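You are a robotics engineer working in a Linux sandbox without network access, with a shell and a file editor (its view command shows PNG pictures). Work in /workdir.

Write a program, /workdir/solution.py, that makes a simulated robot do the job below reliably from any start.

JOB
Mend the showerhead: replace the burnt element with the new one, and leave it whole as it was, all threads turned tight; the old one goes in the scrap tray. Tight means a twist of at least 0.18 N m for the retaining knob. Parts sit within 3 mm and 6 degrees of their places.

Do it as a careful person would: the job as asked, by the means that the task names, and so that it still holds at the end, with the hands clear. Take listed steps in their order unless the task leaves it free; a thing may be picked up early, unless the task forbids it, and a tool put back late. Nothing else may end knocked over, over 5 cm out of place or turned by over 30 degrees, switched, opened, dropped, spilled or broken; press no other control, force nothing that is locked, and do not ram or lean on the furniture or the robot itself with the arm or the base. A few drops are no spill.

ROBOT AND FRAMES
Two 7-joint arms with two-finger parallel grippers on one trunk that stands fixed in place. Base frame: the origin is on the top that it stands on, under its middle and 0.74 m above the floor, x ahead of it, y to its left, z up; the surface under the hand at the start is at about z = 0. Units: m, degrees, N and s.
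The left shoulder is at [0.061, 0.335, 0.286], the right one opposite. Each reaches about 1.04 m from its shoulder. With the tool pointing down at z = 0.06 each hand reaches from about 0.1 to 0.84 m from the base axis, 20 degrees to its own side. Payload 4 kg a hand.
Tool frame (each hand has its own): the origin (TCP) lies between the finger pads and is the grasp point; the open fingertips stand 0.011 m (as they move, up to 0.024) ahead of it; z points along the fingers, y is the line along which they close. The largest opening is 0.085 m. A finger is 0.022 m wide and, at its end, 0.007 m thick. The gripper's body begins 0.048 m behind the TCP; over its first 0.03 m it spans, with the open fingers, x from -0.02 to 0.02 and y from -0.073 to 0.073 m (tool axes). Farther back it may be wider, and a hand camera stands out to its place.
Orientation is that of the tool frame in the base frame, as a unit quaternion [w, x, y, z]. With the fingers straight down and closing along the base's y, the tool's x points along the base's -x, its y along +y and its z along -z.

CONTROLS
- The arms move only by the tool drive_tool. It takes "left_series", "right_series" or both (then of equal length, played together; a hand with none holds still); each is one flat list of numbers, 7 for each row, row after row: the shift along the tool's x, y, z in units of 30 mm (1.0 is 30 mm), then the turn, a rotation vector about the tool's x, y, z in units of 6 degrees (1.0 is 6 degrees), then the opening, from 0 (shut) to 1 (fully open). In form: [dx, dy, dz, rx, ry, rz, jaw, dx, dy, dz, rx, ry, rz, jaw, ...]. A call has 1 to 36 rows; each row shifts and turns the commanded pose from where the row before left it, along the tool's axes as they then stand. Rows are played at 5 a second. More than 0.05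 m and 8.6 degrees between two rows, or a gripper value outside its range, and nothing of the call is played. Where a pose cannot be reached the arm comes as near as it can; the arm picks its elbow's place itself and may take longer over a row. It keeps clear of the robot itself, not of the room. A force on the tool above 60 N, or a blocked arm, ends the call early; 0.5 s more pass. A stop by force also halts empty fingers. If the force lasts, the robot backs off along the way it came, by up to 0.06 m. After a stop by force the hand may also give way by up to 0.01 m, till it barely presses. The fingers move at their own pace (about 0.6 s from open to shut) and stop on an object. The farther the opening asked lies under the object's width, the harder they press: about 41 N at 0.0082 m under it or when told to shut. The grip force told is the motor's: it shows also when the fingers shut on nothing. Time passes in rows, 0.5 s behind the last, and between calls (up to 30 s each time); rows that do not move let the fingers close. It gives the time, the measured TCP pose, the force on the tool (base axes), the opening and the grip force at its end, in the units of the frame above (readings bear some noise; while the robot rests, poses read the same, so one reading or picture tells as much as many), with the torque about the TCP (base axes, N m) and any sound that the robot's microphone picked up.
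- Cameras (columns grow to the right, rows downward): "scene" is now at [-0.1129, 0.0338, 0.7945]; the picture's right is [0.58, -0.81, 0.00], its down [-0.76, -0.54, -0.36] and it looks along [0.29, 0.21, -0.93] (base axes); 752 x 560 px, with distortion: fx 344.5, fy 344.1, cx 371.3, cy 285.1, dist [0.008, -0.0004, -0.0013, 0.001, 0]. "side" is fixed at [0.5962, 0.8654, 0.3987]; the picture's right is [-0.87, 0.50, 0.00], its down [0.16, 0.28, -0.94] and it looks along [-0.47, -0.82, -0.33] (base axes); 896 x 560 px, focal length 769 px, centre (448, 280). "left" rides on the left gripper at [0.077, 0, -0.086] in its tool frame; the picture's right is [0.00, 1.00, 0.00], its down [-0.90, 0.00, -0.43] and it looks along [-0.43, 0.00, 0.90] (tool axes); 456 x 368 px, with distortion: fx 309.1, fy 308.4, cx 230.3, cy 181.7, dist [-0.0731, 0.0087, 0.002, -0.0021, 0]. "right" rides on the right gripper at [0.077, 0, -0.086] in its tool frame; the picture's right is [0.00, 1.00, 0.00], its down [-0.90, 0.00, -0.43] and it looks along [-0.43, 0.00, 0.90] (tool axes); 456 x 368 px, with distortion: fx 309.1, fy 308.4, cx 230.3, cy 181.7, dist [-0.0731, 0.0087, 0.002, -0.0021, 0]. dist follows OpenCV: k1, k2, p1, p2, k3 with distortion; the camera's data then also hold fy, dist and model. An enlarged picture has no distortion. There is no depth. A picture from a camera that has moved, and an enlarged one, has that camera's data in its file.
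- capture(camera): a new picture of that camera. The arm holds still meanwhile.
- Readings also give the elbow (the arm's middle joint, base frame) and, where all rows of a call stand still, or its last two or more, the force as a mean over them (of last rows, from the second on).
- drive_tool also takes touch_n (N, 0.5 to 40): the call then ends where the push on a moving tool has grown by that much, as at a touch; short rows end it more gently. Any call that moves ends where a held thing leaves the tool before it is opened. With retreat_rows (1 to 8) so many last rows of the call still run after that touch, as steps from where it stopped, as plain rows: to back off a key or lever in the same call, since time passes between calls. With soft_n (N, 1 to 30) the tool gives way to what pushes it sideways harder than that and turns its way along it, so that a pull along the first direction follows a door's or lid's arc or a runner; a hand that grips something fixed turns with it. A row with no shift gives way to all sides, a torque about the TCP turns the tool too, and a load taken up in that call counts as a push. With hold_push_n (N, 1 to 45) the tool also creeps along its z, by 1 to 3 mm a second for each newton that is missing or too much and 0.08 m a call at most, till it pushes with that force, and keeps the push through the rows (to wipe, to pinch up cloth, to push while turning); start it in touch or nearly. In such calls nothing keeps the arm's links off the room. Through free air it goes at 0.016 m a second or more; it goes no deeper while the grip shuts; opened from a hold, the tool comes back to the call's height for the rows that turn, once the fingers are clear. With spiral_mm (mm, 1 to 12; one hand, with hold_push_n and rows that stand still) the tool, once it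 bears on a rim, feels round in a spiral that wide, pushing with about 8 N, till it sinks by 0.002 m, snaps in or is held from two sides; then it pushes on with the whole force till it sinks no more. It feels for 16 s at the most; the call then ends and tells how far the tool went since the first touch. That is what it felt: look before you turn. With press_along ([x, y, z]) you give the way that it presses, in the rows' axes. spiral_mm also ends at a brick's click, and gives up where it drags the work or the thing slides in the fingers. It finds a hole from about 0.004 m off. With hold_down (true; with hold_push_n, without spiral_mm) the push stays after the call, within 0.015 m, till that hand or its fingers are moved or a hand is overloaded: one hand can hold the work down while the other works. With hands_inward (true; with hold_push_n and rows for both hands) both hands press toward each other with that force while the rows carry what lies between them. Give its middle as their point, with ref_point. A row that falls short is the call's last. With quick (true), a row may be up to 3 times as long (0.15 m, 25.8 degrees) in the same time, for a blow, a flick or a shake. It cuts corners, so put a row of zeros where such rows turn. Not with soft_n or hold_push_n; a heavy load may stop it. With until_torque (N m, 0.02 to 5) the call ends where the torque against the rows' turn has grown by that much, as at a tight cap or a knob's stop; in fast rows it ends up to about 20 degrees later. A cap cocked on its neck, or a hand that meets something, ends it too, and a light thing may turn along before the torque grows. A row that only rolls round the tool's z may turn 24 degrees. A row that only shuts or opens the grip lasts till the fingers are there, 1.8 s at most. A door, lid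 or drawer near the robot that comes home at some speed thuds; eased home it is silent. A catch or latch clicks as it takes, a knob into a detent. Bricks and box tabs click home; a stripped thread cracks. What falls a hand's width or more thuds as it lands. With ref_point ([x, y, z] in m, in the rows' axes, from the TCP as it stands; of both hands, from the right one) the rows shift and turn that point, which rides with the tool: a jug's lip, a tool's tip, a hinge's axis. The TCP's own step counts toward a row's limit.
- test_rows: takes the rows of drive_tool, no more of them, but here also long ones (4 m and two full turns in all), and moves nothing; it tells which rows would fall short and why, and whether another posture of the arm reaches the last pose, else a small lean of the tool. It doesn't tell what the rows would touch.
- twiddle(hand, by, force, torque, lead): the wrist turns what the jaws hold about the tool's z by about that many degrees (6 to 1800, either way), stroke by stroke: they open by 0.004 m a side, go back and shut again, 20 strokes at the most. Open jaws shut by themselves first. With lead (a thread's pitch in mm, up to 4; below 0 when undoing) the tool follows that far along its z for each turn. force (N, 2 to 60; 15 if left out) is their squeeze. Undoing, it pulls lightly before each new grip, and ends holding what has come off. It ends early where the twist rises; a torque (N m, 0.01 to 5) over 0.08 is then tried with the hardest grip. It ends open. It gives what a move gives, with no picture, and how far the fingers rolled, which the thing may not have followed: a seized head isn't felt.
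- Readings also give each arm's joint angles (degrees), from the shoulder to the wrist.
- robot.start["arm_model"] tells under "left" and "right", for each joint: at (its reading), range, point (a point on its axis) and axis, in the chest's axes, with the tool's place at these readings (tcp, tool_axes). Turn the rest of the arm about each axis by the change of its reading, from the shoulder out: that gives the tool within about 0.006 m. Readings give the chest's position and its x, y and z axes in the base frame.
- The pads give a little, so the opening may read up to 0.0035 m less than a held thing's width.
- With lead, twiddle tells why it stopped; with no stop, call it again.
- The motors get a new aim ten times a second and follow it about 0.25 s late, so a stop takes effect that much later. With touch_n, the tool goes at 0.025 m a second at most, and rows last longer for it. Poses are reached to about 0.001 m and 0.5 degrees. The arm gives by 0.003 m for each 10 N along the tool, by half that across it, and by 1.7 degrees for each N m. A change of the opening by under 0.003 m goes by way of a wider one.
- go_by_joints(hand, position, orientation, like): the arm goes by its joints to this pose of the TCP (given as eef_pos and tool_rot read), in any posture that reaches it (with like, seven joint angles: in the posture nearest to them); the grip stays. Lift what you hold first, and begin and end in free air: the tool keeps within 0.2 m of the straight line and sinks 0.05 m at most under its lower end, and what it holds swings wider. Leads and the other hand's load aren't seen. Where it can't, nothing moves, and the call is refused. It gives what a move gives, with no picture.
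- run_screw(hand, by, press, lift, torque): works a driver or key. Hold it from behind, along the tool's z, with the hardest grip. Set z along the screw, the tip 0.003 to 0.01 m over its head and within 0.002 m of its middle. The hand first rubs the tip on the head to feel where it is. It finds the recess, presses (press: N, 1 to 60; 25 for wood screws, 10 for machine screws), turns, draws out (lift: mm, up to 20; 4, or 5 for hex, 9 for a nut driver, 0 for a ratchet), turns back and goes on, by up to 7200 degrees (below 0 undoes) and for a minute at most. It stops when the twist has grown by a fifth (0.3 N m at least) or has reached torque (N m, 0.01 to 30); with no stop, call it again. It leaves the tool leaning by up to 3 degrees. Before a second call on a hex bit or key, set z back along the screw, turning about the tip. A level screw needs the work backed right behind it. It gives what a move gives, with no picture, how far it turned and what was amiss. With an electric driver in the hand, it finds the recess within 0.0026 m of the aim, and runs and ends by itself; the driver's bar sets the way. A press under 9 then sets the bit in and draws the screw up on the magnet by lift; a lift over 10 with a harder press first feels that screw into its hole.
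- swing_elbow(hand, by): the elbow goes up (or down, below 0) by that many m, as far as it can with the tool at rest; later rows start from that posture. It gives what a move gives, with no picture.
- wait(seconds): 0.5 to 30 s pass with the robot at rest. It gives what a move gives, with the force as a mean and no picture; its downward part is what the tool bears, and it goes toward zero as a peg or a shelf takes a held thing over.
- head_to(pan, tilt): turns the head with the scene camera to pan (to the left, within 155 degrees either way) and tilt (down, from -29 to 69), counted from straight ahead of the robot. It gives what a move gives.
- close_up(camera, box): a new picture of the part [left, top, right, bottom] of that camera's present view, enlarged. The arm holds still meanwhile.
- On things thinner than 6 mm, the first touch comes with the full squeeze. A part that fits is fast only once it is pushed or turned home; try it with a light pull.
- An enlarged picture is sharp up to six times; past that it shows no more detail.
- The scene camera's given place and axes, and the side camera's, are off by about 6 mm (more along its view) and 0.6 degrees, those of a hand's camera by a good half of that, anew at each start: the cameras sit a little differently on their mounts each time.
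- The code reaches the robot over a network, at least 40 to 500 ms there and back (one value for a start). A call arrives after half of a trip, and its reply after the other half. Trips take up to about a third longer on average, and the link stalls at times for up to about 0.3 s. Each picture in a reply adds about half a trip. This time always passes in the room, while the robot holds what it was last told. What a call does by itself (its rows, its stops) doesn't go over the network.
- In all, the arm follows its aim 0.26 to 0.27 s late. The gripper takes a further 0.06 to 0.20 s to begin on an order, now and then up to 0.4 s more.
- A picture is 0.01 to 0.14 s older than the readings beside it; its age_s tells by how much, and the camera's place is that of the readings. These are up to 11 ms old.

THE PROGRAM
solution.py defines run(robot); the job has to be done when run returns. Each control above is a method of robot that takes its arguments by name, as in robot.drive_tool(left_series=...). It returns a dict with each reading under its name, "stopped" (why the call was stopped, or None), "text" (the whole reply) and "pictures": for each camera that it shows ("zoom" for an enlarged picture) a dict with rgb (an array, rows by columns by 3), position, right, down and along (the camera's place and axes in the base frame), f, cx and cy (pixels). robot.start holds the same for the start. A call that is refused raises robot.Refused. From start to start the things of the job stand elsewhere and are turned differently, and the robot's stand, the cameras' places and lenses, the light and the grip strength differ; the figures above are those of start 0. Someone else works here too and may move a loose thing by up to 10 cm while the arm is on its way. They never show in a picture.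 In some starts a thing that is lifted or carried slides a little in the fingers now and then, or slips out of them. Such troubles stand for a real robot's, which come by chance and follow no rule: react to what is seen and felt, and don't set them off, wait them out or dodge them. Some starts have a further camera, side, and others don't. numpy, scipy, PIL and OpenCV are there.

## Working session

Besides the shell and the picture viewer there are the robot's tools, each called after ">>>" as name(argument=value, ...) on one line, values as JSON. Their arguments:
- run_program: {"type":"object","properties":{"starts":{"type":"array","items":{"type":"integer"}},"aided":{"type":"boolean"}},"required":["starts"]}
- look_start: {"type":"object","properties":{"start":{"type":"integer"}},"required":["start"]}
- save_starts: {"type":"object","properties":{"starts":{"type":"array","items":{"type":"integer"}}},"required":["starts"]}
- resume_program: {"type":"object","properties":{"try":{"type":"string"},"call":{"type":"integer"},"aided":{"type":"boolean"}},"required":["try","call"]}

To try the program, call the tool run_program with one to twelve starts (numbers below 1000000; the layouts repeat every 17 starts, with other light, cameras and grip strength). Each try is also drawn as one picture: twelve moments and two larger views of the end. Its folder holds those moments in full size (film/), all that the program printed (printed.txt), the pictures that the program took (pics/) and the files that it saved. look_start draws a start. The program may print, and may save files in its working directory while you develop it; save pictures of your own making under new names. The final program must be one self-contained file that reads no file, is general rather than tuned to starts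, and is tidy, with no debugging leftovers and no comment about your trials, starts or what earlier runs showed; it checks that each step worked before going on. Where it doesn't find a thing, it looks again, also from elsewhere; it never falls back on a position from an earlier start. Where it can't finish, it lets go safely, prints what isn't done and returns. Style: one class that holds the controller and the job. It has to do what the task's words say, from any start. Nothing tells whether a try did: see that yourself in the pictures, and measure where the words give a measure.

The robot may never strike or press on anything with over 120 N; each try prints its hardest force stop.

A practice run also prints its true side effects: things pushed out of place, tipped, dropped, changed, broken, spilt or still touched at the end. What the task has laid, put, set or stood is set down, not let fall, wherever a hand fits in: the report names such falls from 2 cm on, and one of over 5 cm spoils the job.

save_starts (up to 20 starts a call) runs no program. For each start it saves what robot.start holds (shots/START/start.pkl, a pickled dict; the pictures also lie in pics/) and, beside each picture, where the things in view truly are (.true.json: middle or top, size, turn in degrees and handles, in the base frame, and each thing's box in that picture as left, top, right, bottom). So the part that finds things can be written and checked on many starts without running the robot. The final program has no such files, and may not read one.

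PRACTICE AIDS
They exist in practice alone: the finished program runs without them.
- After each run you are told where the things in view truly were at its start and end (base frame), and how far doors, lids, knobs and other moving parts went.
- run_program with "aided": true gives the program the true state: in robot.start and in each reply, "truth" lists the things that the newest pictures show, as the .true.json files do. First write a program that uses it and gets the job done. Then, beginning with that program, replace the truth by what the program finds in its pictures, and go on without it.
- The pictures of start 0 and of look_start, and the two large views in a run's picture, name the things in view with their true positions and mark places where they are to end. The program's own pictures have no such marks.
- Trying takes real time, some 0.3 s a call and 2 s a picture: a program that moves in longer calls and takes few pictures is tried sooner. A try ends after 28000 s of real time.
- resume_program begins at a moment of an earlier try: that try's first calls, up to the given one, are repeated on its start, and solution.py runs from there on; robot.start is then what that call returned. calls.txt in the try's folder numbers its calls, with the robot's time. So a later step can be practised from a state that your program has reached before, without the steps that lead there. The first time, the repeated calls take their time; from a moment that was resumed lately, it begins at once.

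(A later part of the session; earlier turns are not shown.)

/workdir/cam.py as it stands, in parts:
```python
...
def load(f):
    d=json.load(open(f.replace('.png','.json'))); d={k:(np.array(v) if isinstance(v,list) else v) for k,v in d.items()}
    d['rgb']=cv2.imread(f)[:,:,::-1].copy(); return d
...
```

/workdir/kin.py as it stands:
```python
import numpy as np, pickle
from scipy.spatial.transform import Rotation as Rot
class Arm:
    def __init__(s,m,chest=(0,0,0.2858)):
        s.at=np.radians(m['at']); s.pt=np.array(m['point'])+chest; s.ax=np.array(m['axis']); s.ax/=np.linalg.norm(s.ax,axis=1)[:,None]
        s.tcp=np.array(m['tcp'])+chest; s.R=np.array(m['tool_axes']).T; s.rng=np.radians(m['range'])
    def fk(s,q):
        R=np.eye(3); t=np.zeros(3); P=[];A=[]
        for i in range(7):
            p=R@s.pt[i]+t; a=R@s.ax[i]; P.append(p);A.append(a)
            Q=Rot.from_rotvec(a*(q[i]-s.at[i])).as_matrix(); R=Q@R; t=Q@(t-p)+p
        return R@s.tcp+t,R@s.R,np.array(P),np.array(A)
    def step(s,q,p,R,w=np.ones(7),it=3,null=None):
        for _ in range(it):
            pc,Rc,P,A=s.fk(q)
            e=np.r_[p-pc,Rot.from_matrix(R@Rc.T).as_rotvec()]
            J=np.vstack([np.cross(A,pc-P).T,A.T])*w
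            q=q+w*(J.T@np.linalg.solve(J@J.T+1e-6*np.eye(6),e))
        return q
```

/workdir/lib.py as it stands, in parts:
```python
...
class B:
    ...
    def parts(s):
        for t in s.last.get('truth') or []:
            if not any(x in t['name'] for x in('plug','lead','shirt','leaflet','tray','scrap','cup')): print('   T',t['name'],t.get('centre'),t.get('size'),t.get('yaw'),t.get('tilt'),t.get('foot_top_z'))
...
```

View /workdir/v/a.png

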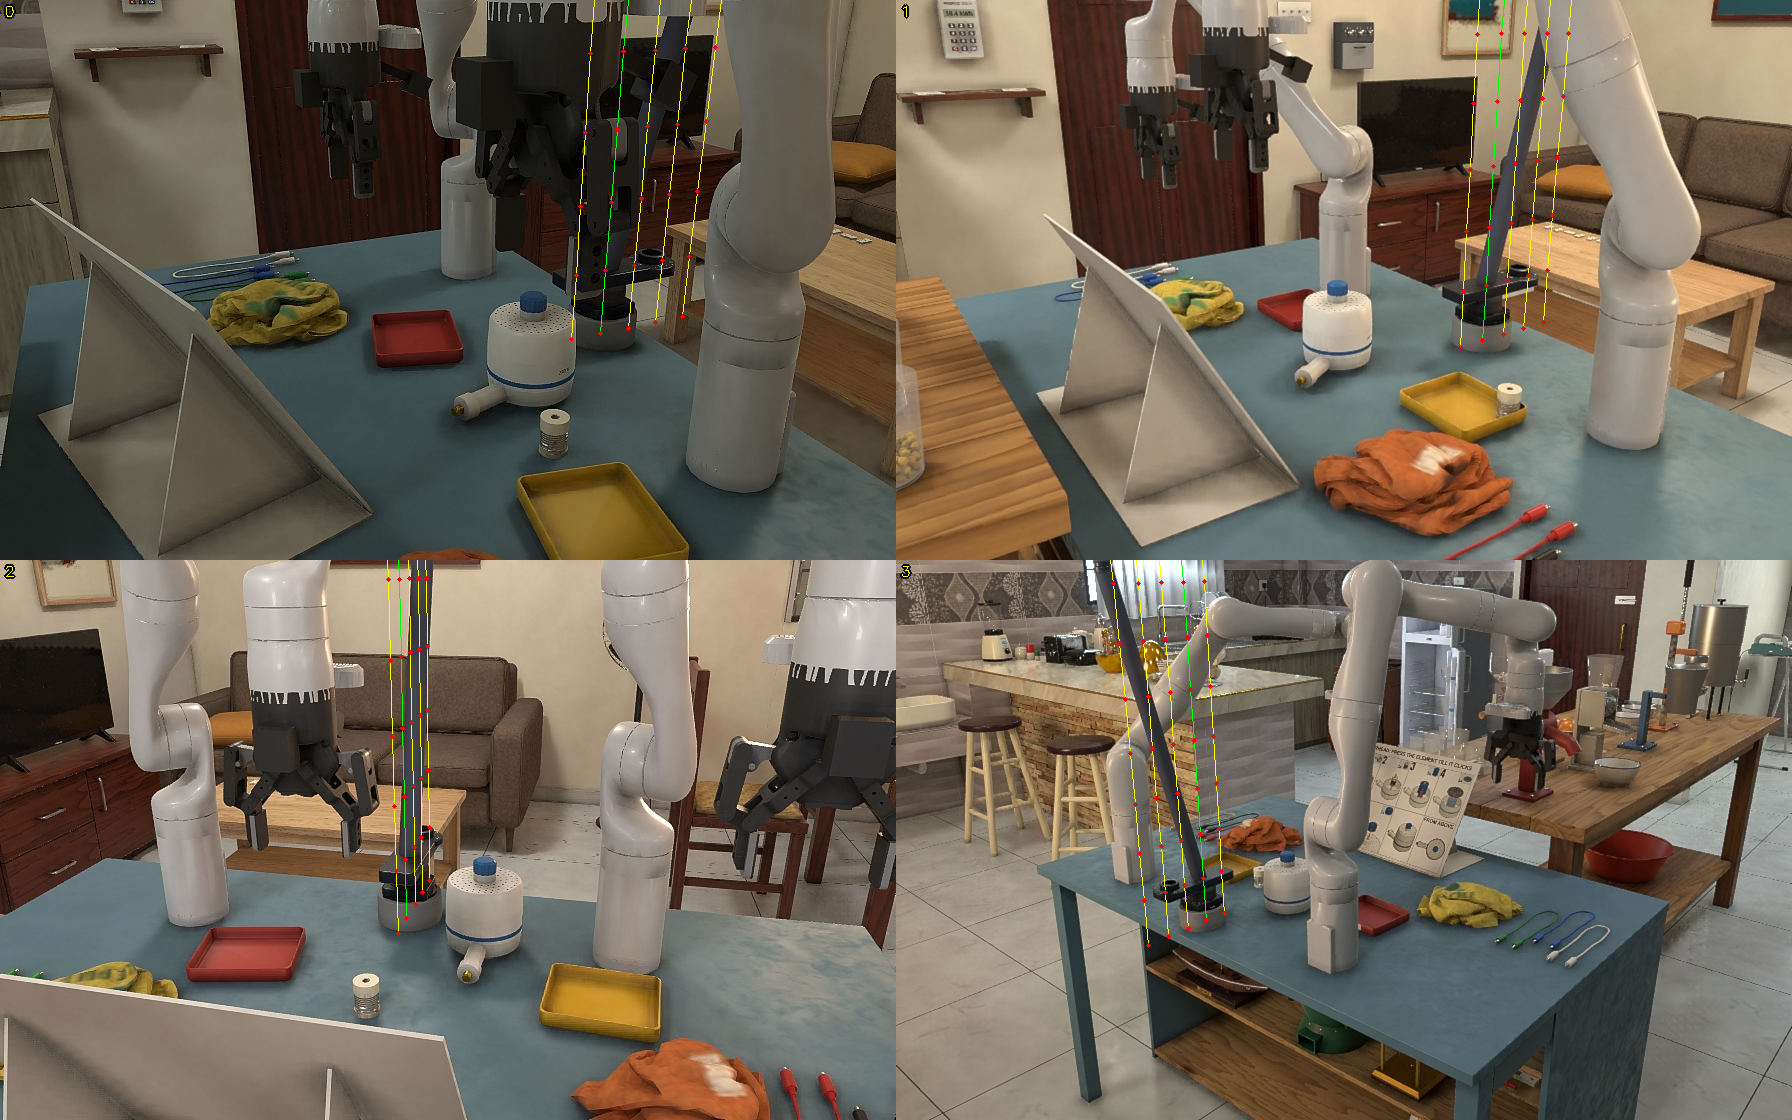

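```bash
cd /workdir; grep -h "right p=" runs/012_start3/printed.txt | sed -E 's/ q=.*//; s/right p=//' | cut -c1-150 | tail -n 32; echo; sed -E 's/ q=.*//; s/right p=//' runs/013_start3/printed.txt | cut -c1-150 | head -30; python - <<'E'
import json
d=json.load(open('/workdir/shots/3/pics/000_scene.true.json'))
print(type(d)); 
for t in (d if isinstance(d,list) else d.get('things',d)): print(t)
E
```

```text
[gc] t=405.1 [0.1739 0.0984 0.1705] yaw=-59.9 F=[0.6, 0.6, -0.3] T=[-0.03, 0.0, 0.0] w=0.032 g=42.6 stop=None
[gc] t=415.6 [0.1753 0.098  0.1592] yaw=29.9 F=[-0.2, -0.5, 0.2] T=[0.01, 0.01, 0.01] w=0.032 g=43.0 stop=None
[seat] t=417.0 [0.1752 0.0978 0.1529] yaw=29.8 F=[-0.6, 0.1, 0.1] T=[0.01, 0.01, 0.0] w=0.032 g=42.5 stop=stopped in row 4 
[raw] t=418.2 [0.1748 0.0978 0.1518] yaw=29.8 F=[-0.17, -0.51, 1.13] T=[0.0, 0.01, -0.04] w=0.032 g=43.0 stop=None
[screw] t=423.6 [0.1747 0.0981 0.1495] yaw=90.1 F=[-1.1, -2.6, -0.3] T=[-0.07, 0.01, 0.0] w=0.032 g=42.6 stop=None
[raw] t=429.5 [0.1758 0.0978 0.1503] yaw=30.1 F=[-0.1, -0.1, 0.5] T=[0.0, 0.02, -0.01] w=0.0422 g=0.1 stop=None
[screw] t=435.2 [0.1749 0.0983 0.1487] yaw=89.9 F=[0.1, -1.0, 2.5] T=[-0.02, 0.0, -0.03] w=0.032 g=42.8 stop=None
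[raw] t=440.8 [0.1748 0.0974 0.1473] yaw=30.0 F=[-0.3, 0.5, 0.4] T=[0.01, -0.01, -0.01] w=0.0429 g=0.2 stop=None
[screw] t=446.3 [0.1746 0.0977 0.1465] yaw=90.2 F=[-0.3, 0.8, 0.0] T=[-0.01, -0.02, 0.02] w=0.0312 g=42.8 stop=None
[raw] t=451.8 [0.1753 0.0981 0.1462] yaw=30.2 F=[0.4, -0.6, 0.5] T=[0.0, 0.02, -0.03] w=0.0424 g=0.1 stop=None
[screw] t=457.5 [0.1748 0.0984 0.1453] yaw=90.0 F=[-0.4, -0.7, 1.8] T=[0.0, 0.0, 0.01] w=0.0321 g=42.7 stop=None
[raw] t=463.0 [0.1752 0.0985 0.1444] yaw=30.3 F=[1.1, 0.1, 0.3] T=[0.03, -0.03, -0.02] w=0.0426 g=0.0 stop=None
[screw] t=468.6 [0.1748 0.0977 0.1432] yaw=89.8 F=[0.9, -1.3, 3.0] T=[-0.08, 0.02, 0.03] w=0.0319 g=42.7 stop=None
[raw] t=474.1 [0.1748 0.0979 0.1419] yaw=30.3 F=[-0.2, -0.1, 0.7] T=[0.04, 0.02, -0.01] w=0.0429 g=0.0 stop=None
[screw] t=479.8 [0.1748 0.0984 0.1408] yaw=89.9 F=[-0.8, -1.3, 2.2] T=[-0.04, 0.05, -0.04] w=0.0312 g=42.8 stop=None
[raw] t=485.3 [0.1754 0.0981 0.1401] yaw=30.3 F=[0.4, -0.3, 0.0] T=[-0.01, 0.03, 0.02] w=0.0426 g=0.0 stop=None
[screw] t=490.9 [0.1747 0.0984 0.1391] yaw=89.8 F=[-0.9, -0.5, 3.8] T=[0.01, 0.0, 0.03] w=0.0321 g=42.1 stop=None
[raw] t=496.6 [0.1753 0.0975 0.138 ] yaw=30.2 F=[0.2, 0.3, 0.4] T=[0.04, 0.01, 0.01] w=0.0424 g=0.1 stop=None
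[screw] t=497.8 [0.1748 0.0979 0.1389] yaw=29.3 F=[0.2, -1.0, 0.2] T=[0.18, -0.04, -0.08] w=0.0318 g=42.8 stop=stopped in row 3 
[rest] t=499.1 [0.1748 0.098  0.1389] yaw=29.5 F=[-0.41, -1.38, 1.15] T=[0.09, 0.03, -0.04] w=0.0318 g=43.2 stop=None
[tight] t=500.1 [0.1748 0.0981 0.1388] yaw=26.9 F=[-0.2, -1.2, 0.2] T=[0.08, -0.04, 0.05] w=0.0318 g=42.9 stop=None
[tight] t=501.1 [0.1749 0.0981 0.1388] yaw=23.5 F=[-0.3, -0.5, 0.6] T=[0.01, 0.0, 0.06] w=0.0318 g=42.8 stop=None
[tight] t=502.1 [0.1749 0.0983 0.1389] yaw=20.7 F=[0.8, -0.4, -0.6] T=[0.24, -0.04, 0.04] w=0.0318 g=42.5 stop=None
[tight] t=503.3 [0.175  0.0982 0.1388] yaw=17.6 F=[-0.8, -0.1, -0.2] T=[0.13, 0.04, 0.03] w=0.0318 g=42.9 stop=None
[tight] t=504.4 [0.175  0.0981 0.1388] yaw=14.8 F=[-0.2, -0.7, 0.3] T=[0.02, -0.01, 0.02] w=0.0318 g=42.7 stop=None
[tight] t=505.4 [0.175  0.0984 0.1389] yaw=11.6 F=[-0.4, 0.2, -0.5] T=[0.28, -0.06, 0.09] w=0.0318 g=42.6 stop=None
[tight] t=506.4 [0.1749 0.0982 0.1388] yaw=8.7 F=[0.7, -1.0, -0.5] T=[0.1, 0.0, 0.04] w=0.0318 g=42.6 stop=None
[tight] t=507.4 [0.1751 0.0985 0.1387] yaw=5.7 F=[-0.2, -0.9, 0.3] T=[0.24, -0.03, 0.03] w=0.0318 g=43.0 stop=None
[tight] t=508.4 [0.1751 0.0981 0.1386] yaw=2.7 F=[0.2, -0.5, -0.3] T=[0.24, -0.03, 0.03] w=0.0318 g=42.3 stop=None
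[tight] t=509.4 [0.1752 0.0983 0.1387] yaw=-0.3 F=[0.0, -0.3, 0.4] T=[0.31, -0.05, 0.06] w=0.0318 g=43.1 stop=None
[tight] t=510.5 [0.1752 0.0984 0.1387] yaw=-3.6 F=[0.2, -0.6, -0.3] T=[0.27, -0.02, 0.04] w=0.0318 g=43.0 stop=None
[tight] t=511.5 [0.1751 0.0982 0.1386] yaw=-6.4 F=[0.2, -0.8, -0.1] T=[0.34, -0.06, 0.08] w=0.0318 g=42.6 stop=None

[grip] t=510.4 [0.175  0.0976 0.1386] yaw=-7.5 F=[0.17, -0.03, 0.21] T=[0.0, -0.04, -0.02] w=0.0425 g=0.1 stop=None
[gc] t=511.8 [0.1755 0.0985 0.1442] yaw=20.3 F=[0.0, 0.0, 0.2] T=[-0.04, 0.03, 0.01] w=0.0425 g=0.1 stop=None
[grip] t=512.8 [0.1756 0.0983 0.1442] yaw=20.1 F=[0.22, -0.97, 0.77] T=[-0.03, -0.05, -0.01] w=0.0311 g=42.9 stop=None
[raw] t=513.8 [0.1756 0.0983 0.1442] yaw=20.1 F=[0.56, -1.43, 0.8] T=[-0.01, 0.0, -0.02] w=0.0311 g=43.6 stop=None
[screw] t=517.7 [0.1743 0.0982 0.1438] yaw=-160.4 F=[-1.0, -1.6, 0.3] T=[0.1, -0.04, -0.12] w=0.0311 g=42.8 stop=stopped in row 17
      ['stopped in row 17 (right hand): the torque grew by the amount asked; the commanded pose is now the measured one']
   T [('shower bo', [0.21, 0.108, 0.064], -164.0, 0), ('spray ros', [0.176, 0.098, 0.091], -151.0, 0), ('retaining', [0.175, 0.099, 0.125], -58.0, 0)]
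[rest] t=518.9 [0.1741 0.0983 0.1438] yaw=-160.1 F=[-0.31, -1.16, 0.34] T=[-0.02, -0.07, 0.09] w=0.0311 g=42.8 stop=None
[tight] t=519.9 [0.1739 0.0983 0.1437] yaw=-162.5 F=[-0.8, 0.5, -0.7] T=[0.06, -0.01, 0.13] w=0.0311 g=42.5 stop=None
   T [('shower bo', [0.209, 0.108, 0.064], -164.0, 0), ('retaining', [0.175, 0.099, 0.125], -60.0, 0)] [0.9, -1.2, 0.5] [0.06, -0.03, -0.1]
[tight] t=521.0 [0.1738 0.0983 0.1437] yaw=-165.7 F=[-0.9, -0.2, -0.1] T=[-0.1, 0.0, 0.22] w=0.0311 g=42.6 stop=None
   T [('shower bo', [0.209, 0.108, 0.064], -164.0, 0), ('retaining', [0.175, 0.099, 0.125], -64.0, 0)] [0.0, -1.1, 0.2] [0.14, -0.03, -0.15]
[tight] t=522.0 [0.1742 0.0983 0.1437] yaw=-168.7 F=[-1.2, 0.1, 0.9] T=[0.12, 0.11, 0.26] w=0.0311 g=42.4 stop=None
   T [('shower bo', [0.21, 0.108, 0.064], -164.0, 0), ('retaining', [0.175, 0.099, 0.125], -66.0, 0)] [1.0, -0.9, -0.4] [0.02, 0.03, -0.16]
[tight] t=523.0 [0.1738 0.0986 0.1436] yaw=-171.5 F=[-0.9, -0.3, 1.1] T=[-0.15, 0.01, 0.27] w=0.0311 g=42.9 stop=None
   T [('shower bo', [0.209, 0.108, 0.064], -164.0, 0), ('retaining', [0.175, 0.099, 0.125], -69.0, 0)] [1.5, -1.6, 0.2] [0.26, -0.02, -0.11]
[tight] t=524.0 [0.1738 0.0987 0.1436] yaw=-174.4 F=[-0.6, 1.4, 0.3] T=[-0.01, 0.09, 0.36] w=0.0311 g=42.9 stop=None
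   T [('shower bo', [0.209, 0.108, 0.064], -164.0, 0), ('retaining', [0.175, 0.099, 0.125], -72.0, 0)] [0.8, -2.0, -0.3] [0.18, -0.13, -0.3]
[tight] t=525.0 [0.1741 0.0987 0.1437] yaw=-177.3 F=[-3.0, 1.5, -0.7] T=[-0.31, -0.12, 0.07] w=0.0317 g=42.6 stop=None
   T [('shower bo', [0.21, 0.108, 0.064], -164.0, 0), ('retaining', [0.175, 0.099, 0.125], -75.0, 0)] [1.2, -0.2, 0.3] [0.39, 0.23, -0.03]
[tight] t=526.1 [0.1744 0.0994 0.1437] yaw=179.7 F=[-2.6, 0.8, 0.0] T=[0.18, 0.08, 0.42] w=0.0317 g=42.9 stop=None
   T [('shower bo', [0.21, 0.109, 0.064], -165.0, 0), ('retaining', [0.175, 0.099, 0.125], -77.0, 0)] [2.0, -1.7, -0.4] [0.12, 0.11, -0.37]
[rest] t=527.3 [0.174  0.0988 0.1434] yaw=179.5 F=[-1.91, 1.28, 0.21] T=[-0.21, -0.01, 0.3] w=0.0317 g=42.8 stop=None
time: 527.3
left_eef_pos: [0.2544, 0.1209, 0.031]
left_tool_rot: [0.038, 0.944, 0.136, -0.299]
left_force: [0.6, -0.9, 0.7]
left_mean force: [1.69, -1.3, 0.52]
left_ft_torque: [0.44, 0.06, -0.18]
left_width: 0.0246
<class 'dict'>
{'name': 'shower body', 'centre': [0.209, 0.107, 0.064], 'size': [0.182, 0.11, 0.128], 'yaw': -164.0, 'tilt': 0, 'foot_top_z': [0.0, 0.128], 'box': [196, 289, 332, 354]}
{'name': 'spray rose', 'centre': [0.175, 0.098, 0.091], 'size': [0.11, 0.11, 0.05], 'yaw': -164.0, 'tilt': 0, 'foot_top_z': [0.066, 0.116], 'box': [192, 248, 280, 322]}
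{'name': 'new element', 'centre': [0.217, 0.225, 0.022], 'size': [0.032, 0.032, 0.044], 'yaw': 133.0, 'tilt': 0, 'foot_top_z': [0.0, 0.044], 'box': [259, 242, 283, 277]}
{'name': 'retaining knob', 'centre': [0.175, 0.098, 0.125], 'size': [0.032, 0.032, 0.018], 'yaw': -164.0, 'tilt': 0, 'foot_top_z': [0.116, 0.134], 'box': [218, 246, 246, 271]}
{'name': 'shower scrap', 'top': [0.257, -0.089, 0.004], 'size': [0.134, 0.114], 'yaw': -106.0}
{'name': 'leaflet', 'centre': [0.592, 0.078, 0.133], 'size': [0.42, 0.193, 0.265], 'yaw': -72.0, 'tilt': 0, 'foot_top_z': [0.0, 0.265], 'box': [412, 69, 758, 444]}
{'name': 'small orange t-shirt', 'centre': [0.429, 0.43, 0.023], 'corners': [[0.458, 0.513, 0.01], [0.328, 0.489, 0.007], [0.416, 0.321, 0.002], [0.526, 0.375, 0.016]], 'top_z': 0.064, 'box': [328, 148, 445, 224]}
{'name': 'scrap tray', 'centre': [0.257, -0.089, 0.011], 'size': [0.14, 0.12, 0.022], 'yaw': -106.0, 'tilt': 0, 'foot_top_z': [0.0, 0.022], 'box': [250, 372, 374, 486]}
{'name': 'red plug', 'centre': [0.348, 0.545, 0.006], 'size': [0.012, 0.012, 0.046], 'yaw': 55.0, 'tilt': 90, 'foot_top_z': [0.0, 0.012], 'box': [324, 157, 349, 165]}
{'name': 'red plug', 'centre': [0.348, 0.583, 0.006], 'size': [0.012, 0.012, 0.046], 'yaw': -84.0, 'tilt': 90, 'foot_top_z': [0.0, 0.013], 'box': [322, 148, 346, 155]}
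{'name': 'red lead', 'centre': [0.463, 0.564, 0.002], 'corners': [[0.545, 0.577, 0.002], [0.369, 0.583, 0.006], [0.369, 0.545, 0.006], [0.546, 0.55, 0.002]], 'top_z': 0.006, 'box': [346, 146, 440, 161]}
{'name': 'black plug', 'centre': [0.398, 0.603, 0.006], 'size': [0.012, 0.012, 0.046], 'yaw': -75.0, 'tilt': 90, 'foot_top_z': [0.0, 0.012], 'box': [347, 141, 371, 148]}
{'name': 'spares tray', 'centre': [0.249, 0.356, 0.011], 'size': [0.14, 0.12, 0.022], 'yaw': -101.0, 'tilt': 0, 'foot_top_z': [0.0, 0.022], 'box': [245, 189, 328, 246]}
{'name': 'black plug', 'centre': [0.398, 0.641, 0.006], 'size': [0.012, 0.012, 0.046], 'yaw': -70.0, 'tilt': 90, 'foot_top_z': [0.0, 0.012], 'box': [344, 132, 367, 139]}
{'name': 'small yellow t-shirt', 'centre': [0.424, -0.253, 0.021], 'corners': [[0.333, -0.18, 0.008], [0.373, -0.328, 0.003], [0.5, -0.354, 0.002], [0.511, -0.196, 0.007]], 'top_z': 0.058, 'box': [387, 447, 604, 572]}
{'name': 'yellow plug', 'centre': [0.348, 0.661, 0.006], 'size': [0.012, 0.012, 0.046], 'yaw': 69.0, 'tilt': 90, 'foot_top_z': [0.0, 0.012], 'box': [319, 130, 341, 136]}
```

```bash
cd /workdir
mkdir -p src; cat > src/a_head.py <<'E'
"""Mend the showerhead: swap its burnt element for the new one and build it up again.

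One hand (the worker) takes the parts off the rod, sets them on free places of the
table and puts them back. The other hand (the holder) steadies the showerhead by its
pipe while the knob is turned and while the burnt element is pulled.

A pose is [x, y, z, yaw, tilt]: the TCP, the turn about the vertical (180 puts the
hand's camera on the side away from the robot; it is never wrapped) and the lean about
the line along which the fingers close. Lengths are in m, angles in degrees.
"""
import itertools
from types import SimpleNamespace

import cv2
import numpy as np
from scipy import ndimage, optimize
from scipy.spatial.distance import cdist

HANDS = ("left", "right")
OTHER = {"left": "right", "right": "left"}
SIDE = {"left": 1.0, "right": -1.0}
UP = np.array([0.0, 0.0, 1.0])
FULL_OPENING = 0.085
MAX_ROWS = 36
TRAVEL_HEIGHT = 0.15          # fingertips and loads pass over the showerhead at this height
TIP_AHEAD = 0.0235            # from the TCP to the fingertips

# Balls (x, y, z, radius) that cover a hand, in its tool frame, and the camera post.
HAND_BALLS = np.array([
    [0, 0.023, 0.008, 0.015], [0, -0.023, 0.008, 0.015],
    [0, 0.034, -0.024, 0.022], [0, -0.034, -0.024, 0.022],
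    [0, 0.040, -0.058, 0.026], [0, -0.040, -0.058, 0.026],
    [0, 0, -0.088, 0.042], [0, 0, -0.130, 0.044], [-0.034, 0, -0.102, 0.030],
    [0.050, 0, -0.112, 0.022], [0.085, 0, -0.097, 0.027],
    [0.052, 0.024, -0.160, 0.026], [0.052, -0.024, -0.160, 0.026],
    [0, 0, -0.180, 0.046], [0, 0, -0.240, 0.046]])
POST_BALLS = np.array(
    [[0, 0, 0.025, 0.055], [0.030, 0, 0.080, 0.042], [-0.030, 0, 0.080, 0.042]]
    + [[-0.26 * (z - 0.09), 0, z, 0.032] for z in np.arange(0.13, 0.80, 0.05)])

# The map of the table: its corner, cell size and cells, and the heights that it tells apart.
MAP_CORNER = np.array([-0.10, -0.60])
MAP_CELL = 0.005
MAP_SHAPE = (170, 260)
MAP_LEVELS = np.array([0.012, 0.025, 0.04, 0.055, 0.07, 0.09, 0.11, 0.135, 0.16, 0.19, 0.225, 0.27])
CLUTTER_HEIGHT = 0.07
LEAFLET_SLOPE = 1.4
LEAFLET_HEIGHT = 0.27

# The showerhead's pipe and thread.
PIPE_HEIGHT = 0.022
PIPE_END = 0.127
PIPE_GRIP = (0.085, 0.030)    # the holder's TCP: distance from the rod, height
PIPE_WIDTH = 0.024
ROD_TOP = 0.128
PITCH = 0.00125
ROLL_STEP = 12.0
TIGHT_TORQUE = 0.30

# The parts. radius, height: outline; seat: height of the foot on the showerhead;
# grip: TCP above the foot; width: between the pads.
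PARTS = {
    "knob": SimpleNamespace(radius=0.016, height=0.018, seat=0.116, grip=0.028, width=0.032),
    "rose": SimpleNamespace(radius=0.055, height=0.050, seat=0.066, grip=0.063, width=0.032),
    "strainer": SimpleNamespace(radius=0.043, height=0.016, seat=0.082, grip=0.029, width=0.022),
    "chamber": SimpleNamespace(radius=0.024, height=0.052, seat=0.030, grip=0.058, width=0.048),
    "burnt element": SimpleNamespace(radius=0.016, height=0.044, seat=0.030, grip=0.054, width=0.032),
    "new element": SimpleNamespace(radius=0.016, height=0.044, seat=0.030, grip=0.054, width=0.032),
}

E
cat > src/b_arm.py <<'E'

class Mender:
    """The controller of both arms and the job that they do."""

    def __init__(self, robot):
        self.robot = robot
        self.state = dict(robot.start)
        self.arms = {hand: self.read_arm_model(hand) for hand in HANDS}
        self.aim, self.sent = {}, {}
        for hand in HANDS:
            self.adopt_reading(hand, near_yaw=0.0)
        self.jaw = {hand: 1.0 for hand in HANDS}
        self.held = {hand: None for hand in HANDS}
        self.mount = {}               # correction of each calibrated hand camera
        self.table_colour = {}
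        self.ground = np.zeros(MAP_SHAPE)
        self.loose = {}               # where the parts stand that are off the showerhead
        self.stack = ["burnt element", "chamber", "strainer", "rose", "knob"]
        self.rod = self.pipe = self.tray = self.worker = None
        self.holding_pipe = None

    # ------------------------------------------------------------------ geometry

    @staticmethod
    def turn(vector):
        """The rotation matrix of a rotation vector (radians)."""
        return cv2.Rodrigues(np.asarray(vector, float))[0]

    @staticmethod
    def turn_vector(matrix):
        return cv2.Rodrigues(np.ascontiguousarray(matrix))[0].ravel()

    @staticmethod
    def heading(angle):
        return np.array([np.cos(np.radians(angle)), np.sin(np.radians(angle))])

    @staticmethod
    def bearing(vector):
        return np.degrees(np.arctan2(vector[1], vector[0]))

    @staticmethod
    def wrap(angle):
        return (angle + 180.0) % 360.0 - 180.0

    def tool_axes(self, pose):
        yaw, tilt = np.radians(pose[3:])
        return self.turn([0, 0, yaw]) @ np.diag([-1.0, 1.0, -1.0]) @ self.turn([0, tilt, 0])

    @staticmethod
    def raised(pose, height):
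        return np.array([pose[0], pose[1], height, pose[3], pose[4]])

    @staticmethod
    def line(start, end, step=0.045, turn=8.0):
        """The poses of the rows that lead from start to end."""
        change = np.asarray(end, float) - start
        count = max(np.linalg.norm(change[:3]) / step, np.hypot(*change[3:]) / turn)
        count = int(np.ceil(count - 1e-6))
        return [start + change * (k + 1) / count for k in range(count)]

    # ----------------------------------------------------------------- arm model

    def read_arm_model(self, hand):
        model = self.robot.start["arm_model"][hand]
        chest = np.array(self.robot.start["chest position"])
        axes = np.array(model["axis"])
        points = np.array(model["point"]) + chest
        return SimpleNamespace(
            at=np.radians(model["at"]), range=np.radians(model["range"]), points=points,
            axes=axes / np.linalg.norm(axes, axis=1, keepdims=True), base=points[0, :2],
            tcp=np.array(model["tcp"]) + chest, tool=np.array(model["tool_axes"]).T)

    def joints(self, hand):
        return np.radians(self.state[hand + "_joint angles"])

    def chain(self, hand, joints):
        """Points and axes of the joints, the TCP and the tool's axes."""
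        arm = self.arms[hand]
        rotation, shift = np.eye(3), np.zeros(3)
        points, axes = np.empty((7, 3)), np.empty((7, 3))
        for k in range(7):
            points[k] = rotation @ arm.points[k] + shift
            axes[k] = rotation @ arm.axes[k]
            step = self.turn(axes[k] * (joints[k] - arm.at[k]))
            rotation, shift = step @ rotation, step @ (shift - points[k]) + points[k]
        return points, axes, rotation @ arm.tcp + shift, rotation @ arm.tool

    def solve(self, hand, joints, pose, elbow_out=None):
        """The joints at a pose, reached with the least motion, as the arm does it; else None.

        With elbow_out, the elbow is put that far to the outer side of the arm.
        """
        wanted = self.tool_axes(pose)
        for _ in range(5 if elbow_out is None else 60):
            points, axes, tcp, tool = self.chain(hand, joints)
            error = np.r_[pose[:3] - tcp, self.turn_vector(wanted @ tool.T)]
            jacobian = np.vstack([np.cross(axes, tcp - points).T, axes.T])
            if elbow_out is not None:
                outward = SIDE[hand] * np.cross(UP, points[5] - points[1])
                outward /= np.linalg.norm(outward)
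                error = np.r_[error, elbow_out - outward @ (points[3] - points[1])]
                lever = np.cross(axes, points[3] - points) @ outward * (np.arange(7) < 3)
                jacobian = np.vstack([jacobian, lever])
            if np.abs(error).max() < 1e-3:
                low, high = self.arms[hand].range.T
                margin = np.radians([4, 4, 4, 2, 4, 4, 6])
                bent = joints[3] > np.radians(18)
                return joints if bent and np.all((joints > low + margin) & (joints < high - margin)) else None
            damped = jacobian @ jacobian.T + 1e-5 * np.eye(len(error))
            joints = joints + np.clip(jacobian.T @ np.linalg.solve(damped, error), -0.3, 0.3)
        return None

    def trace(self, hand, joints, poses):
        """The joints at each of the poses, or None if one of them is out of reach."""
        postures = []
        for pose in poses:
            joints = self.solve(hand, joints, pose)
            if joints is None:
                return None
            postures.append(joints)
        return postures

    def rest_pose(self, hand):
        return np.array([0.34, 0.56 * SIDE[hand], 0.30, 180.0 + 40.0 * SIDE[hand], 0.0])

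    def rest_posture(self, hand, elbow_out):
        seed = np.radians([-40.0, 15.0, 0.0, 95.0, 0.0, 70.0, 0.0])
        return self.solve(hand, seed, self.rest_pose(hand), elbow_out)

    def balls(self, hand, joints):
        """Balls that cover an arm: its column (4), upper arm (7), forearm (6) and hand."""
        points, _, tcp, tool = self.chain(hand, joints)
        column = [[*points[0, :2], z, 0.05] for z in (0.04, 0.10, 0.16, 0.22)]
        upper = np.c_[np.linspace(points[1], points[3], 7), [0.068, 0.062, 0.055, 0.048, 0.048, 0.055, 0.062]]
        fore = np.c_[np.linspace(points[3], points[5], 7)[1:], [0.05, 0.045, 0.042, 0.042, 0.048, 0.055]]
        tool_balls = np.c_[tcp + HAND_BALLS[:, :3] @ tool.T, HAND_BALLS[:, 3]]
        return np.vstack([column, upper, fore, tool_balls])

    @staticmethod
    def gap(first, second):
        return (cdist(first[:, :3], second[:, :3]) - first[:, 3:] - second[:, 3]).min()

    def robot_gap(self, balls, other):
        """How far an arm keeps from its own column, the camera post and the other arm."""
        return min(self.gap(balls[16:], balls[:8]), self.gap(balls[4:], POST_BALLS), self.gap(balls[4:], other))

    # ------------------------------------------------------------ map of the table

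    @staticmethod
    def map_points():
        cells = np.stack(np.indices(MAP_SHAPE), axis=-1)
        return MAP_CORNER + MAP_CELL * cells

    @staticmethod
    def map_cells(points):
        cells = np.rint((np.asarray(points)[..., :2] - MAP_CORNER) / MAP_CELL).astype(int)
        cells = np.clip(cells, 0, np.array(MAP_SHAPE) - 1)
        return cells[..., 0], cells[..., 1]

    def showerhead_distance(self):
        """For each cell, the distance from the rod and from the middle line of the pipe."""
        offset = self.map_points() - self.rod
        along = np.clip(offset @ self.heading(self.pipe), 0.0, PIPE_END)
        from_pipe = np.linalg.norm(offset - along[..., None] * self.heading(self.pipe), axis=-1)
        return np.linalg.norm(offset, axis=-1), from_pipe

    def heights(self, without=()):
        """How high things stand on the table, apart from those named."""
        heights = self.ground.copy()
        if self.rod is not None and "showerhead" not in without:
            from_rod, from_pipe = self.showerhead_distance()
            for inside, height in ((from_pipe < 0.016, 0.04), (from_rod < 0.057, 0.11), (from_rod < 0.018, 0.135)):
                heights[inside] = np.maximum(heights[inside], height)
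        for name, place in self.loose.items():
            if name not in without:
                inside = np.linalg.norm(self.map_points() - place[:2], axis=-1) < PARTS[name].radius + 0.002
                heights[inside] = np.maximum(heights[inside], PARTS[name].height)
        return heights

    def room(self, without=()):
        """For each level and cell, the distance to the nearest thing that reaches up to that level."""
        heights = self.heights(without)
        below = np.r_[0.0, MAP_LEVELS[:-1]]
        fields = [cv2.distanceTransform((heights <= level).astype(np.uint8), cv2.DIST_L2, 5) for level in below]
        return np.minimum(np.array(fields), 1000.0) * MAP_CELL

    def room_gap(self, room, balls):
        rows, columns = self.map_cells(balls)
        above = np.maximum(balls[:, 2] - MAP_LEVELS[:, None], 0.0)
        return (np.hypot(room[:, rows, columns], above) - balls[:, 3]).min()

    # -------------------------------------------------------------------- motion

    def call(self, control, **arguments):
        reply = getattr(self.robot, control)(**arguments)
        self.state.update(reply)
        return reply

    def measured(self, hand):
        """The TCP and the tool's axes as they read."""
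        w, *vector = self.state[hand + "_tool_rot"]
        length = np.linalg.norm(vector)
        axes = self.turn(np.array(vector) * 2.0 * np.arctan2(length, w) / max(length, 1e-9))
        return np.array(self.state[hand + "_eef_pos"]), axes

    def adopt_reading(self, hand, near_yaw):
        tcp, axes = self.measured(hand)
        yaw = near_yaw + self.wrap(self.bearing(axes[:, 1]) - 90.0 - near_yaw)
        tilt = np.degrees(np.arctan2(axes[2, 0], -axes[2, 2]))
        self.aim[hand] = np.r_[tcp, yaw, tilt]
        self.sent[hand] = (tcp, axes)

    def series(self, hand, poses, jaws):
        """The rows for drive_tool that lead through the poses."""
        tcp, axes = self.sent[hand]
        rows = []
        for pose, jaw in zip(poses, jaws):
            next_axes = self.tool_axes(pose)
            turn = np.degrees(self.turn_vector(axes.T @ next_axes))
            rows += [*(axes.T @ (pose[:3] - tcp) / 0.03), *(turn / 6.0), jaw]
            tcp, axes = pose[:3], next_axes
        return [round(float(value), 6) for value in rows]

    def drive(self, hand, poses, jaws=None, **options):
        """Play the poses. Tell whether a touch or torque that was asked for ended them early."""
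        jaws = [self.jaw[hand]] * len(poses) if jaws is None else jaws
        for first in range(0, len(poses), MAX_ROWS):
            some, some_jaws = poses[first:first + MAX_ROWS], jaws[first:first + MAX_ROWS]
            start = self.aim[hand]
            reply = self.call("drive_tool", **{hand + "_series": self.series(hand, some, some_jaws)}, **options)
            self.jaw[hand] = some_jaws[-1]
            short = "out of reach" in reply["text"]
            if not reply["stopped"] and not short:
                self.aim[hand] = np.array(some[-1])
                self.sent[hand] = (self.aim[hand][:3].copy(), self.tool_axes(some[-1]))
                continue
            asked = not short and "asked" in reply["stopped"]
            if asked and "touch_n" in options and self.adopt_touch(hand, start, some[-1]):
                return True
            joints_turn = [self.wrap(pose[3] - self.bearing(self.measured(hand)[1][:, 1]) + 90.0) for pose in some]
            self.adopt_reading(hand, near_yaw=some[int(np.argmin(np.abs(joints_turn)))][3])
            if not asked:
                raise RuntimeError(f"the {hand} arm was stopped: {reply['stopped'] or 'out of reach'}")
            return True
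        return False

    def adopt_touch(self, hand, start, end):
        """After a touch, the commanded pose lies on the line of the rows, as far as the tool got."""
        length = np.linalg.norm(end[:3] - start[:3])
        if length < 1e-4:
            return False
        share = (self.measured(hand)[0] - start[:3]) @ (end[:3] - start[:3]) / length ** 2
        self.aim[hand] = start + (end - start) * share
        self.sent[hand] = (self.aim[hand][:3].copy(), self.tool_axes(self.aim[hand]))
        return True

    def move(self, hand, pose, step=0.045, still=0, **options):
        return self.drive(hand, self.line(self.aim[hand], pose, step) + [np.array(pose)] * still, **options)

    def move_to_height(self, hand, height, step=0.045, still=0, **options):
        return self.move(hand, self.raised(self.aim[hand], height), step, still, **options)

    def settle(self, hand):
        """Take out what is left between the aim and the place where the tool has come to rest."""
        for _ in range(3):
            miss = self.aim[hand][:3] - self.measured(hand)[0]
            if np.linalg.norm(miss) < 0.0006:
                return
            self.sent[hand] = (self.sent[hand][0] - 0.7 * miss, self.sent[hand][1])
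            self.drive(hand, [self.aim[hand]] * 2)

    def set_jaw(self, hand, opening):
        self.drive(hand, [self.aim[hand]] * 2, [min(opening / FULL_OPENING, 1.0)] * 2)
        return self.state[hand + "_width"]

    def mean_force(self, hand):
        return np.array(self.state.get(hand + "_mean force") or self.state[hand + "_force"])

    def go_to_rest_by_joints(self, hand, elbow_out):
        pose = self.rest_pose(hand)
        half = np.radians(pose[3]) / 2.0
        reply = self.call("go_by_joints", hand=hand, position=pose[:3].tolist(),
                          orientation=[0.0, float(-np.sin(half)), float(np.cos(half)), 0.0],
                          like=np.degrees(self.rest_posture(hand, elbow_out)).tolist())
        self.adopt_reading(hand, near_yaw=pose[3])
        if reply["stopped"] or np.linalg.norm(self.aim[hand][:3] - pose[:3]) > 0.01:
            raise RuntimeError(f"the {hand} arm did not get to its resting place")
        self.aim[hand] = pose
        self.sent[hand] = (pose[:3].copy(), self.tool_axes(pose))

E
cat > src/c_plan.py <<'E'
    # ------------------------------------------------------------------ planning

    def facing_out(self, hand, place):
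        """The yaw at which the wrist is in the middle of its range."""
        return 180.0 + self.bearing(np.asarray(place[:2]) - self.arms[hand].base)

    def travel_height(self, hand):
        held = self.held[hand]
        return TRAVEL_HEIGHT + (PARTS[held.name].grip + 0.005 if held else TIP_AHEAD)

    def route(self, hand, joints, start, goal, room, other, top):
        """Poses and postures of a way up to the height top, over the table and down; else None."""
        base = self.arms[hand].base
        above_start, above_goal = self.raised(start, max(start[2], top)), self.raised(goal, max(goal[2], top))
        if np.linalg.norm(goal[:2] - start[:2]) < 0.02 and abs(goal[3] - start[3]) < 1.0:
            above_start, above_goal = start, self.raised(goal, max(start[2], goal[2]))
        middle = (above_start + above_goal) / 2.0
        outward = self.heading(self.bearing(middle[:2] - base))
        hub = base + 0.40 * self.heading(-20.0 * SIDE[hand])
        detours = [[], [np.r_[base + 0.36 * outward, middle[2:]]], [middle + [0.08, 0, 0.04, 0, 0]],
                   [np.r_[hub, 0.30, above_start[3:]], np.r_[hub, 0.30, above_goal[3:]]]]
        for detour in detours:
            corners = [start, above_start, *detour, above_goal, goal]
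            legs = [self.line(a, b) for a, b in zip(corners, corners[1:])]
            if legs[0] and any(legs[1:-1]):
                legs[0].append(above_start)
            if legs[-1] and any(legs[1:-1]):
                legs[-2].append(above_goal)
            poses = sum(legs, [])
            postures = self.trace(hand, joints, poses)
            if postures is None:
                continue
            covers = [self.balls(hand, posture) for posture in postures]
            level = covers[len(legs[0]):len(covers) - len(legs[-1])]
            if (all(self.robot_gap(balls, other) > 0.004 for balls in covers)
                    and all(self.room_gap(room, balls[11:]) > 0.004 for balls in level)):
                return poses, postures
        return None

    def other_arm(self, hand):
        return self.balls(OTHER[hand], self.joints(OTHER[hand]))

    def travel(self, hand, goal):
        found = self.route(hand, self.joints(hand), self.aim[hand], goal, self.room(),
                           self.other_arm(hand), self.travel_height(hand))
        if found is None:
            raise RuntimeError(f"the {hand} hand has no free way to {np.round(goal[:2], 2)}")
        self.drive(hand, found[0])

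    def approach(self, hand, poses, room, start=None):
        """The first of the poses, by cost, that the hand can get down to, with its posture; else None.

        poses holds pairs of a cost and a pose; start is a pair of joints and a pose to come from.
        """
        joints, origin = start or (self.joints(hand), self.aim[hand])
        other, whole_room = self.other_arm(hand), self.room()
        fixed = np.vstack([other, POST_BALLS, self.balls(hand, joints)[:5]])
        shoulder = self.arms[hand].points[1]
        ranked = []
        for cost, pose in poses:
            axes = self.tool_axes(pose)
            balls = np.c_[pose[:3] + HAND_BALLS[:, :3] @ axes.T, HAND_BALLS[:, 3]]
            reach = np.linalg.norm(pose[:3] - 0.3095 * axes[:, 2] - shoulder)
            gap = min(self.room_gap(room, balls), self.gap(balls, fixed) - 0.006)
            if 0.252 < reach < 0.722 and gap > 0.0 and balls[2:, 2].min() > 0.03:
                ranked.append((cost + 60.0 * max(0.025 - gap, 0.0), len(ranked), pose))
        for _, _, pose in sorted(ranked)[:12]:
            found = self.route(hand, joints, origin, pose, whole_room, other, TRAVEL_HEIGHT + 0.06)
            if found:
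                return (found[1] or [joints])[-1], pose
        return None

    def yaw_choices(self, hand, place, like=None):
        """Yaws for a hand at a place, with their costs: a relaxed wrist, or one turned like another yaw."""
        middle = self.facing_out(hand, place)
        like = middle - 20.0 * SIDE[OTHER[hand]] if like is None else like
        yaws = like + 15.0 * np.arange(-24, 25)
        return [(abs(yaw - like) / 90.0, yaw) for yaw in yaws if abs(yaw - middle) <= 185.0]

    def upright_poses(self, hand, place, height, like=None):
        return [(cost, np.array([*place[:2], height, yaw, 0.0])) for cost, yaw in self.yaw_choices(hand, place, like)]

    def pipe_pose(self, lean, back=0.0):
        pose = np.array([*(self.rod + PIPE_GRIP[0] * self.heading(self.pipe)), PIPE_GRIP[1], self.pipe + 180.0, -lean])
        pose[:3] -= back * self.tool_axes(pose)[:, 2]
        return pose

    def roll_sweep(self, hand, joints, pose, room):
        """The balls of the worker over the rod (hovering, at the knob, at the element) for each yaw it can take."""
        heights = [pose[2]] + [PARTS[name].seat + PARTS[name].grip for name in ("knob", "burnt element")]
        middle = self.facing_out(hand, pose)
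        sweep = {}
        for way in (1, -1):
            turned = joints
            for steps in itertools.count(0 if way > 0 else 1):
                yaw = pose[3] + way * steps * ROLL_STEP
                turned = self.solve(hand, turned, np.array([*self.rod, pose[2], yaw, 0.0]))
                if turned is None or abs(yaw - middle) > 190.0:
                    break
                postures = self.trace(hand, turned, [np.array([*self.rod, z, yaw, 0.0]) for z in heights])
                if postures is None:
                    break
                covers = [self.balls(hand, posture) for posture in postures]
                sweep[way * steps] = (yaw, covers, [self.room_gap(room, balls[17:]) for balls in covers])
        return [sweep[key] for key in sorted(sweep)]

    def plan_hold(self, worker, joints, pose):
        """How the other hand can best hold the pipe while the worker, now over the rod, works there."""
        holder = OTHER[worker]
        room, whole_room = self.room(without=["showerhead"]), self.room()
        sweep = self.roll_sweep(worker, joints, pose, room)
        resting = self.balls(worker, self.rest_posture(worker, 0.05))
        plans = []
        for elbow_out, lean in itertools.product((0.05, 0.15, 0.22, 0.26), (36.0, 30.0, 25.0)):
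            near, hold = self.pipe_pose(lean, 0.13), self.pipe_pose(lean)
            found = self.route(holder, self.rest_posture(holder, elbow_out), self.rest_pose(holder), near,
                               whole_room, resting, 0.22)
            inward = found and self.trace(holder, found[1][-1], self.line(near, hold))
            if not inward or not sweep:
                continue
            way_in = [self.balls(holder, posture) for posture in found[1][::2] + inward]
            holding = way_in[-1]
            table_gap = min(self.room_gap(room, balls[11:]) for balls in way_in[-len(inward):])
            way_in = np.vstack(way_in)
            gaps = np.array([[min(self.robot_gap(balls, other), free + 0.01)
                              for balls, other, free in zip(covers, (way_in, holding, holding), frees)]
                             for _, covers, frees in sweep])
            yaws = np.array([yaw for yaw, _, _ in sweep])
            runs, count = ndimage.label(gaps[:, 1] > 0.008)
            for run in range(1, count + 1):
                inside = np.flatnonzero(runs == run)
                waiting = np.minimum(gaps[inside].min(axis=1), 0.03) - 1e-5 * np.abs(yaws[inside] - pose[3])
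                wait = inside[np.argmax(waiting)]
                while len(inside) > 21:
                    ends = np.minimum(gaps[inside[[0, -1]], 1], 0.04) - 1e-4 * np.abs(yaws[inside[[0, -1]]] - yaws[wait])
                    inside = inside[1:] if ends[0] < ends[1] else inside[:-1]
                stroke = yaws[inside[-1]] - yaws[inside[0]]
                if stroke >= 60.0 and waiting.max() > 0.004 and table_gap > -0.012:
                    score = (min(stroke, 200.0) / 100.0 + 40.0 * waiting.max() + 60.0 * min(table_gap, 0.012)
                             + 20.0 * min(gaps[inside, 1].min(), 0.025) - 1.5 * elbow_out)
                    plans.append(SimpleNamespace(score=score, holder=holder, elbow_out=elbow_out, lean=lean,
                                                 wait_yaw=yaws[wait], stroke=(yaws[inside[0]], yaws[inside[-1]]),
                                                 gaps=(waiting.max(), gaps[inside, 1].min(), table_gap)))
        return max(plans, key=lambda plan: plan.score, default=None)

    def over_rod(self, hand, like=None, start=None):
        """Posture and pose in which a hand hovers over the rod and can go on down to the element."""
        lowest = PARTS["burnt element"].seat + PARTS["burnt element"].grip
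        found = self.approach(hand, self.upright_poses(hand, self.rod, lowest, like), self.room(["showerhead"]), start)
        if found is None:
            return None
        hover = self.raised(found[1], TRAVEL_HEIGHT + 0.05)
        postures = self.trace(hand, found[0], self.line(found[1], hover))
        return postures and (postures[-1], hover)

E
cat > dev_truth.py <<'E'
import json,glob,pickle,numpy as np,cv2
def truth(s):
    T={}
    for f in sorted(glob.glob(f'/workdir/shots/{s}/pics/*.true.json')):
        d=json.load(open(f)); d=d if isinstance(d,list) else d.get('things',d)
        for t in d: T.setdefault(t['name']+(str(t['centre']) if 'plug' in t['name'] else ''),t)
    return T
def paint(m,T,G):
    P=m.map_points(); g=np.zeros(G['MAP_SHAPE'])
    for n,t in T.items():
        if n.endswith('tray') or n=='leaflet':
            o=P-t['centre'][:2]; u=o@m.heading(t['yaw']); v=o@m.heading(t['yaw']+90)
            ins=(abs(u)<t['size'][0]/2)&(abs(v)<t['size'][1]/2)
            if n=='leaflet':
                v=v*np.sign(m.heading(t['yaw']+90)[0]); g=np.maximum(g,np.clip((v+t['size'][1]/2)*1.4,0,.27)*(abs(u)<.24))
            else: g[ins]=.024
        elif 'corners' in t:
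            c=np.array(t['corners'])[:,:2]; im=np.zeros(g.shape,np.uint8)
            cv2.fillConvexPoly(im,cv2.convexHull(np.int32((c-G['MAP_CORNER'])/G['MAP_CELL'])[:,::-1].copy()),1)
            g[im>0]=np.maximum(g[im>0],.069 if 'shirt' in n else .012)
    m.ground=g
    b=T['shower body']; m.rod=np.array(b['centre'][:2])+.036*m.heading(b['yaw']); m.pipe=m.wrap(b['yaw']+180)
    if 'new element' in T: m.loose['new element']=np.array([*T['new element']['centre'][:2],T['new element']['foot_top_z'][0]])
    if 'scrap tray' in T: m.tray=np.array(T['scrap tray']['centre'][:2])
E
cat > t2.py <<'E'
import time,pickle,numpy as np,sys
from types import SimpleNamespace as NS
G={}; exec(''.join(open(f'src/{f}.py').read() for f in('a_head','b_arm','c_plan')),G)
from dev_truth import *
np.set_printoptions(precision=3,suppress=True,linewidth=170)
for s in range(17):
    st=pickle.load(open(f'shots/{s}/start.pkl','rb')); m=G['Mender'](NS(start=st)); T=truth(s); paint(m,T,G)
    for h in('left','right'):
        m.state[h+'_joint angles']=np.degrees(m.rest_posture(h,.05)); m.aim[h]=m.rest_pose(h)
        if s==0: print([np.degrees(m.rest_posture(h,e)).round() for e in(.05,.15,.22,.26)])
    for h in('left','right'):
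        t=time.time(); o=m.over_rod(h); p=o and m.plan_hold(h,*o)
        print(s,m.rod,round(m.pipe),h,o and o[1][3].round(),p and (round(p.score,2),p.elbow_out,p.lean,round(p.wait_yaw),np.round(p.stroke),np.array(p.gaps)),round(time.time()-t,1))
E
python t2.py
```

```text
AttributeError: 'NoneType' object has no attribute 'degrees'

The above exception was the direct cause of the following exception:

Traceback (most recent call last):
  File "/workdir/t2.py", line 10, in <module>
    if s==0: print([np.degrees(m.rest_posture(h,e)).round() for e in(.05,.15,.22,.26)])
                    ~~~~~~~~~~^^^^^^^^^^^^^^^^^^^^^
TypeError: loop of ufunc does not support argument 0 of type NoneType which has no callable degrees method
```

```bash
cd /workdir; python - <<'E'
import time,pickle,numpy as np,sys
from types import SimpleNamespace as NS
G={}; exec(''.join(open(f'src/{f}.py').read() for f in('a_head','b_arm','c_plan')),G)
st=pickle.load(open(f'shots/0/start.pkl','rb')); m=G['Mender'](NS(start=st))
for h in('left','right'):
  for e in(0,.05,.1,.15,.18,.2,.22,.24,.26):
    q=m.rest_posture(h,e); print(h,e,None if q is None else (np.degrees(q).round(),m.chain(h,q)[0][3].round(2)))
E
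```

```text
left 0 (array([-39.,   8.,   1.,  99.,  -0.,  73.,  -0.]), array([0.1 , 0.37, 0.7 ]))
left 0.05 (array([-74.,  12., -42.,  98.,   8.,  73., -10.]), array([0.08, 0.41, 0.7 ]))
left 0.1 (array([-89.,  18., -65.,  97.,  17.,  75., -19.]), array([0.05, 0.46, 0.69]))
left 0.15 (array([-95.,  26., -79.,  97.,  26.,  79., -29.]), array([0.04, 0.51, 0.67]))
left 0.18 (array([-95.,  31., -86.,  97.,  31.,  82., -35.]), array([0.03, 0.54, 0.65]))
left 0.2 (array([-95.,  35., -91.,  97.,  35.,  85., -40.]), array([0.03, 0.56, 0.63]))
left 0.22 (array([-95.,  39., -96.,  97.,  39.,  88., -45.]), array([0.03, 0.59, 0.61]))
left 0.24 None
left 0.26 None
right 0 (array([-39.,   8.,   1.,  99.,  -0.,  73.,  -0.]), array([ 0.1 , -0.37,  0.7 ]))
right 0.05 (array([-74.,  12., -42.,  98.,   8.,  73., -10.]), array([ 0.08, -0.41,  0.7 ]))
right 0.1 (array([-89.,  18., -65.,  97.,  17.,  75., -19.]), array([ 0.05, -0.46,  0.69]))
right 0.15 (array([-95.,  26., -79.,  97.,  26.,  79., -29.]), array([ 0.04, -0.51,  0.67]))
right 0.18 (array([-95.,  31., -86.,  97.,  31.,  82., -35.]), array([ 0.03, -0.54,  0.65]))
right 0.2 (array([-95.,  35., -91.,  97.,  35.,  85., -40.]), array([ 0.03, -0.56,  0.63]))
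right 0.22 (array([-94.,  39., -96.,  97.,  39.,  88., -45.]), array([ 0.03, -0.59,  0.61]))
right 0.24 None
right 0.26 None
```

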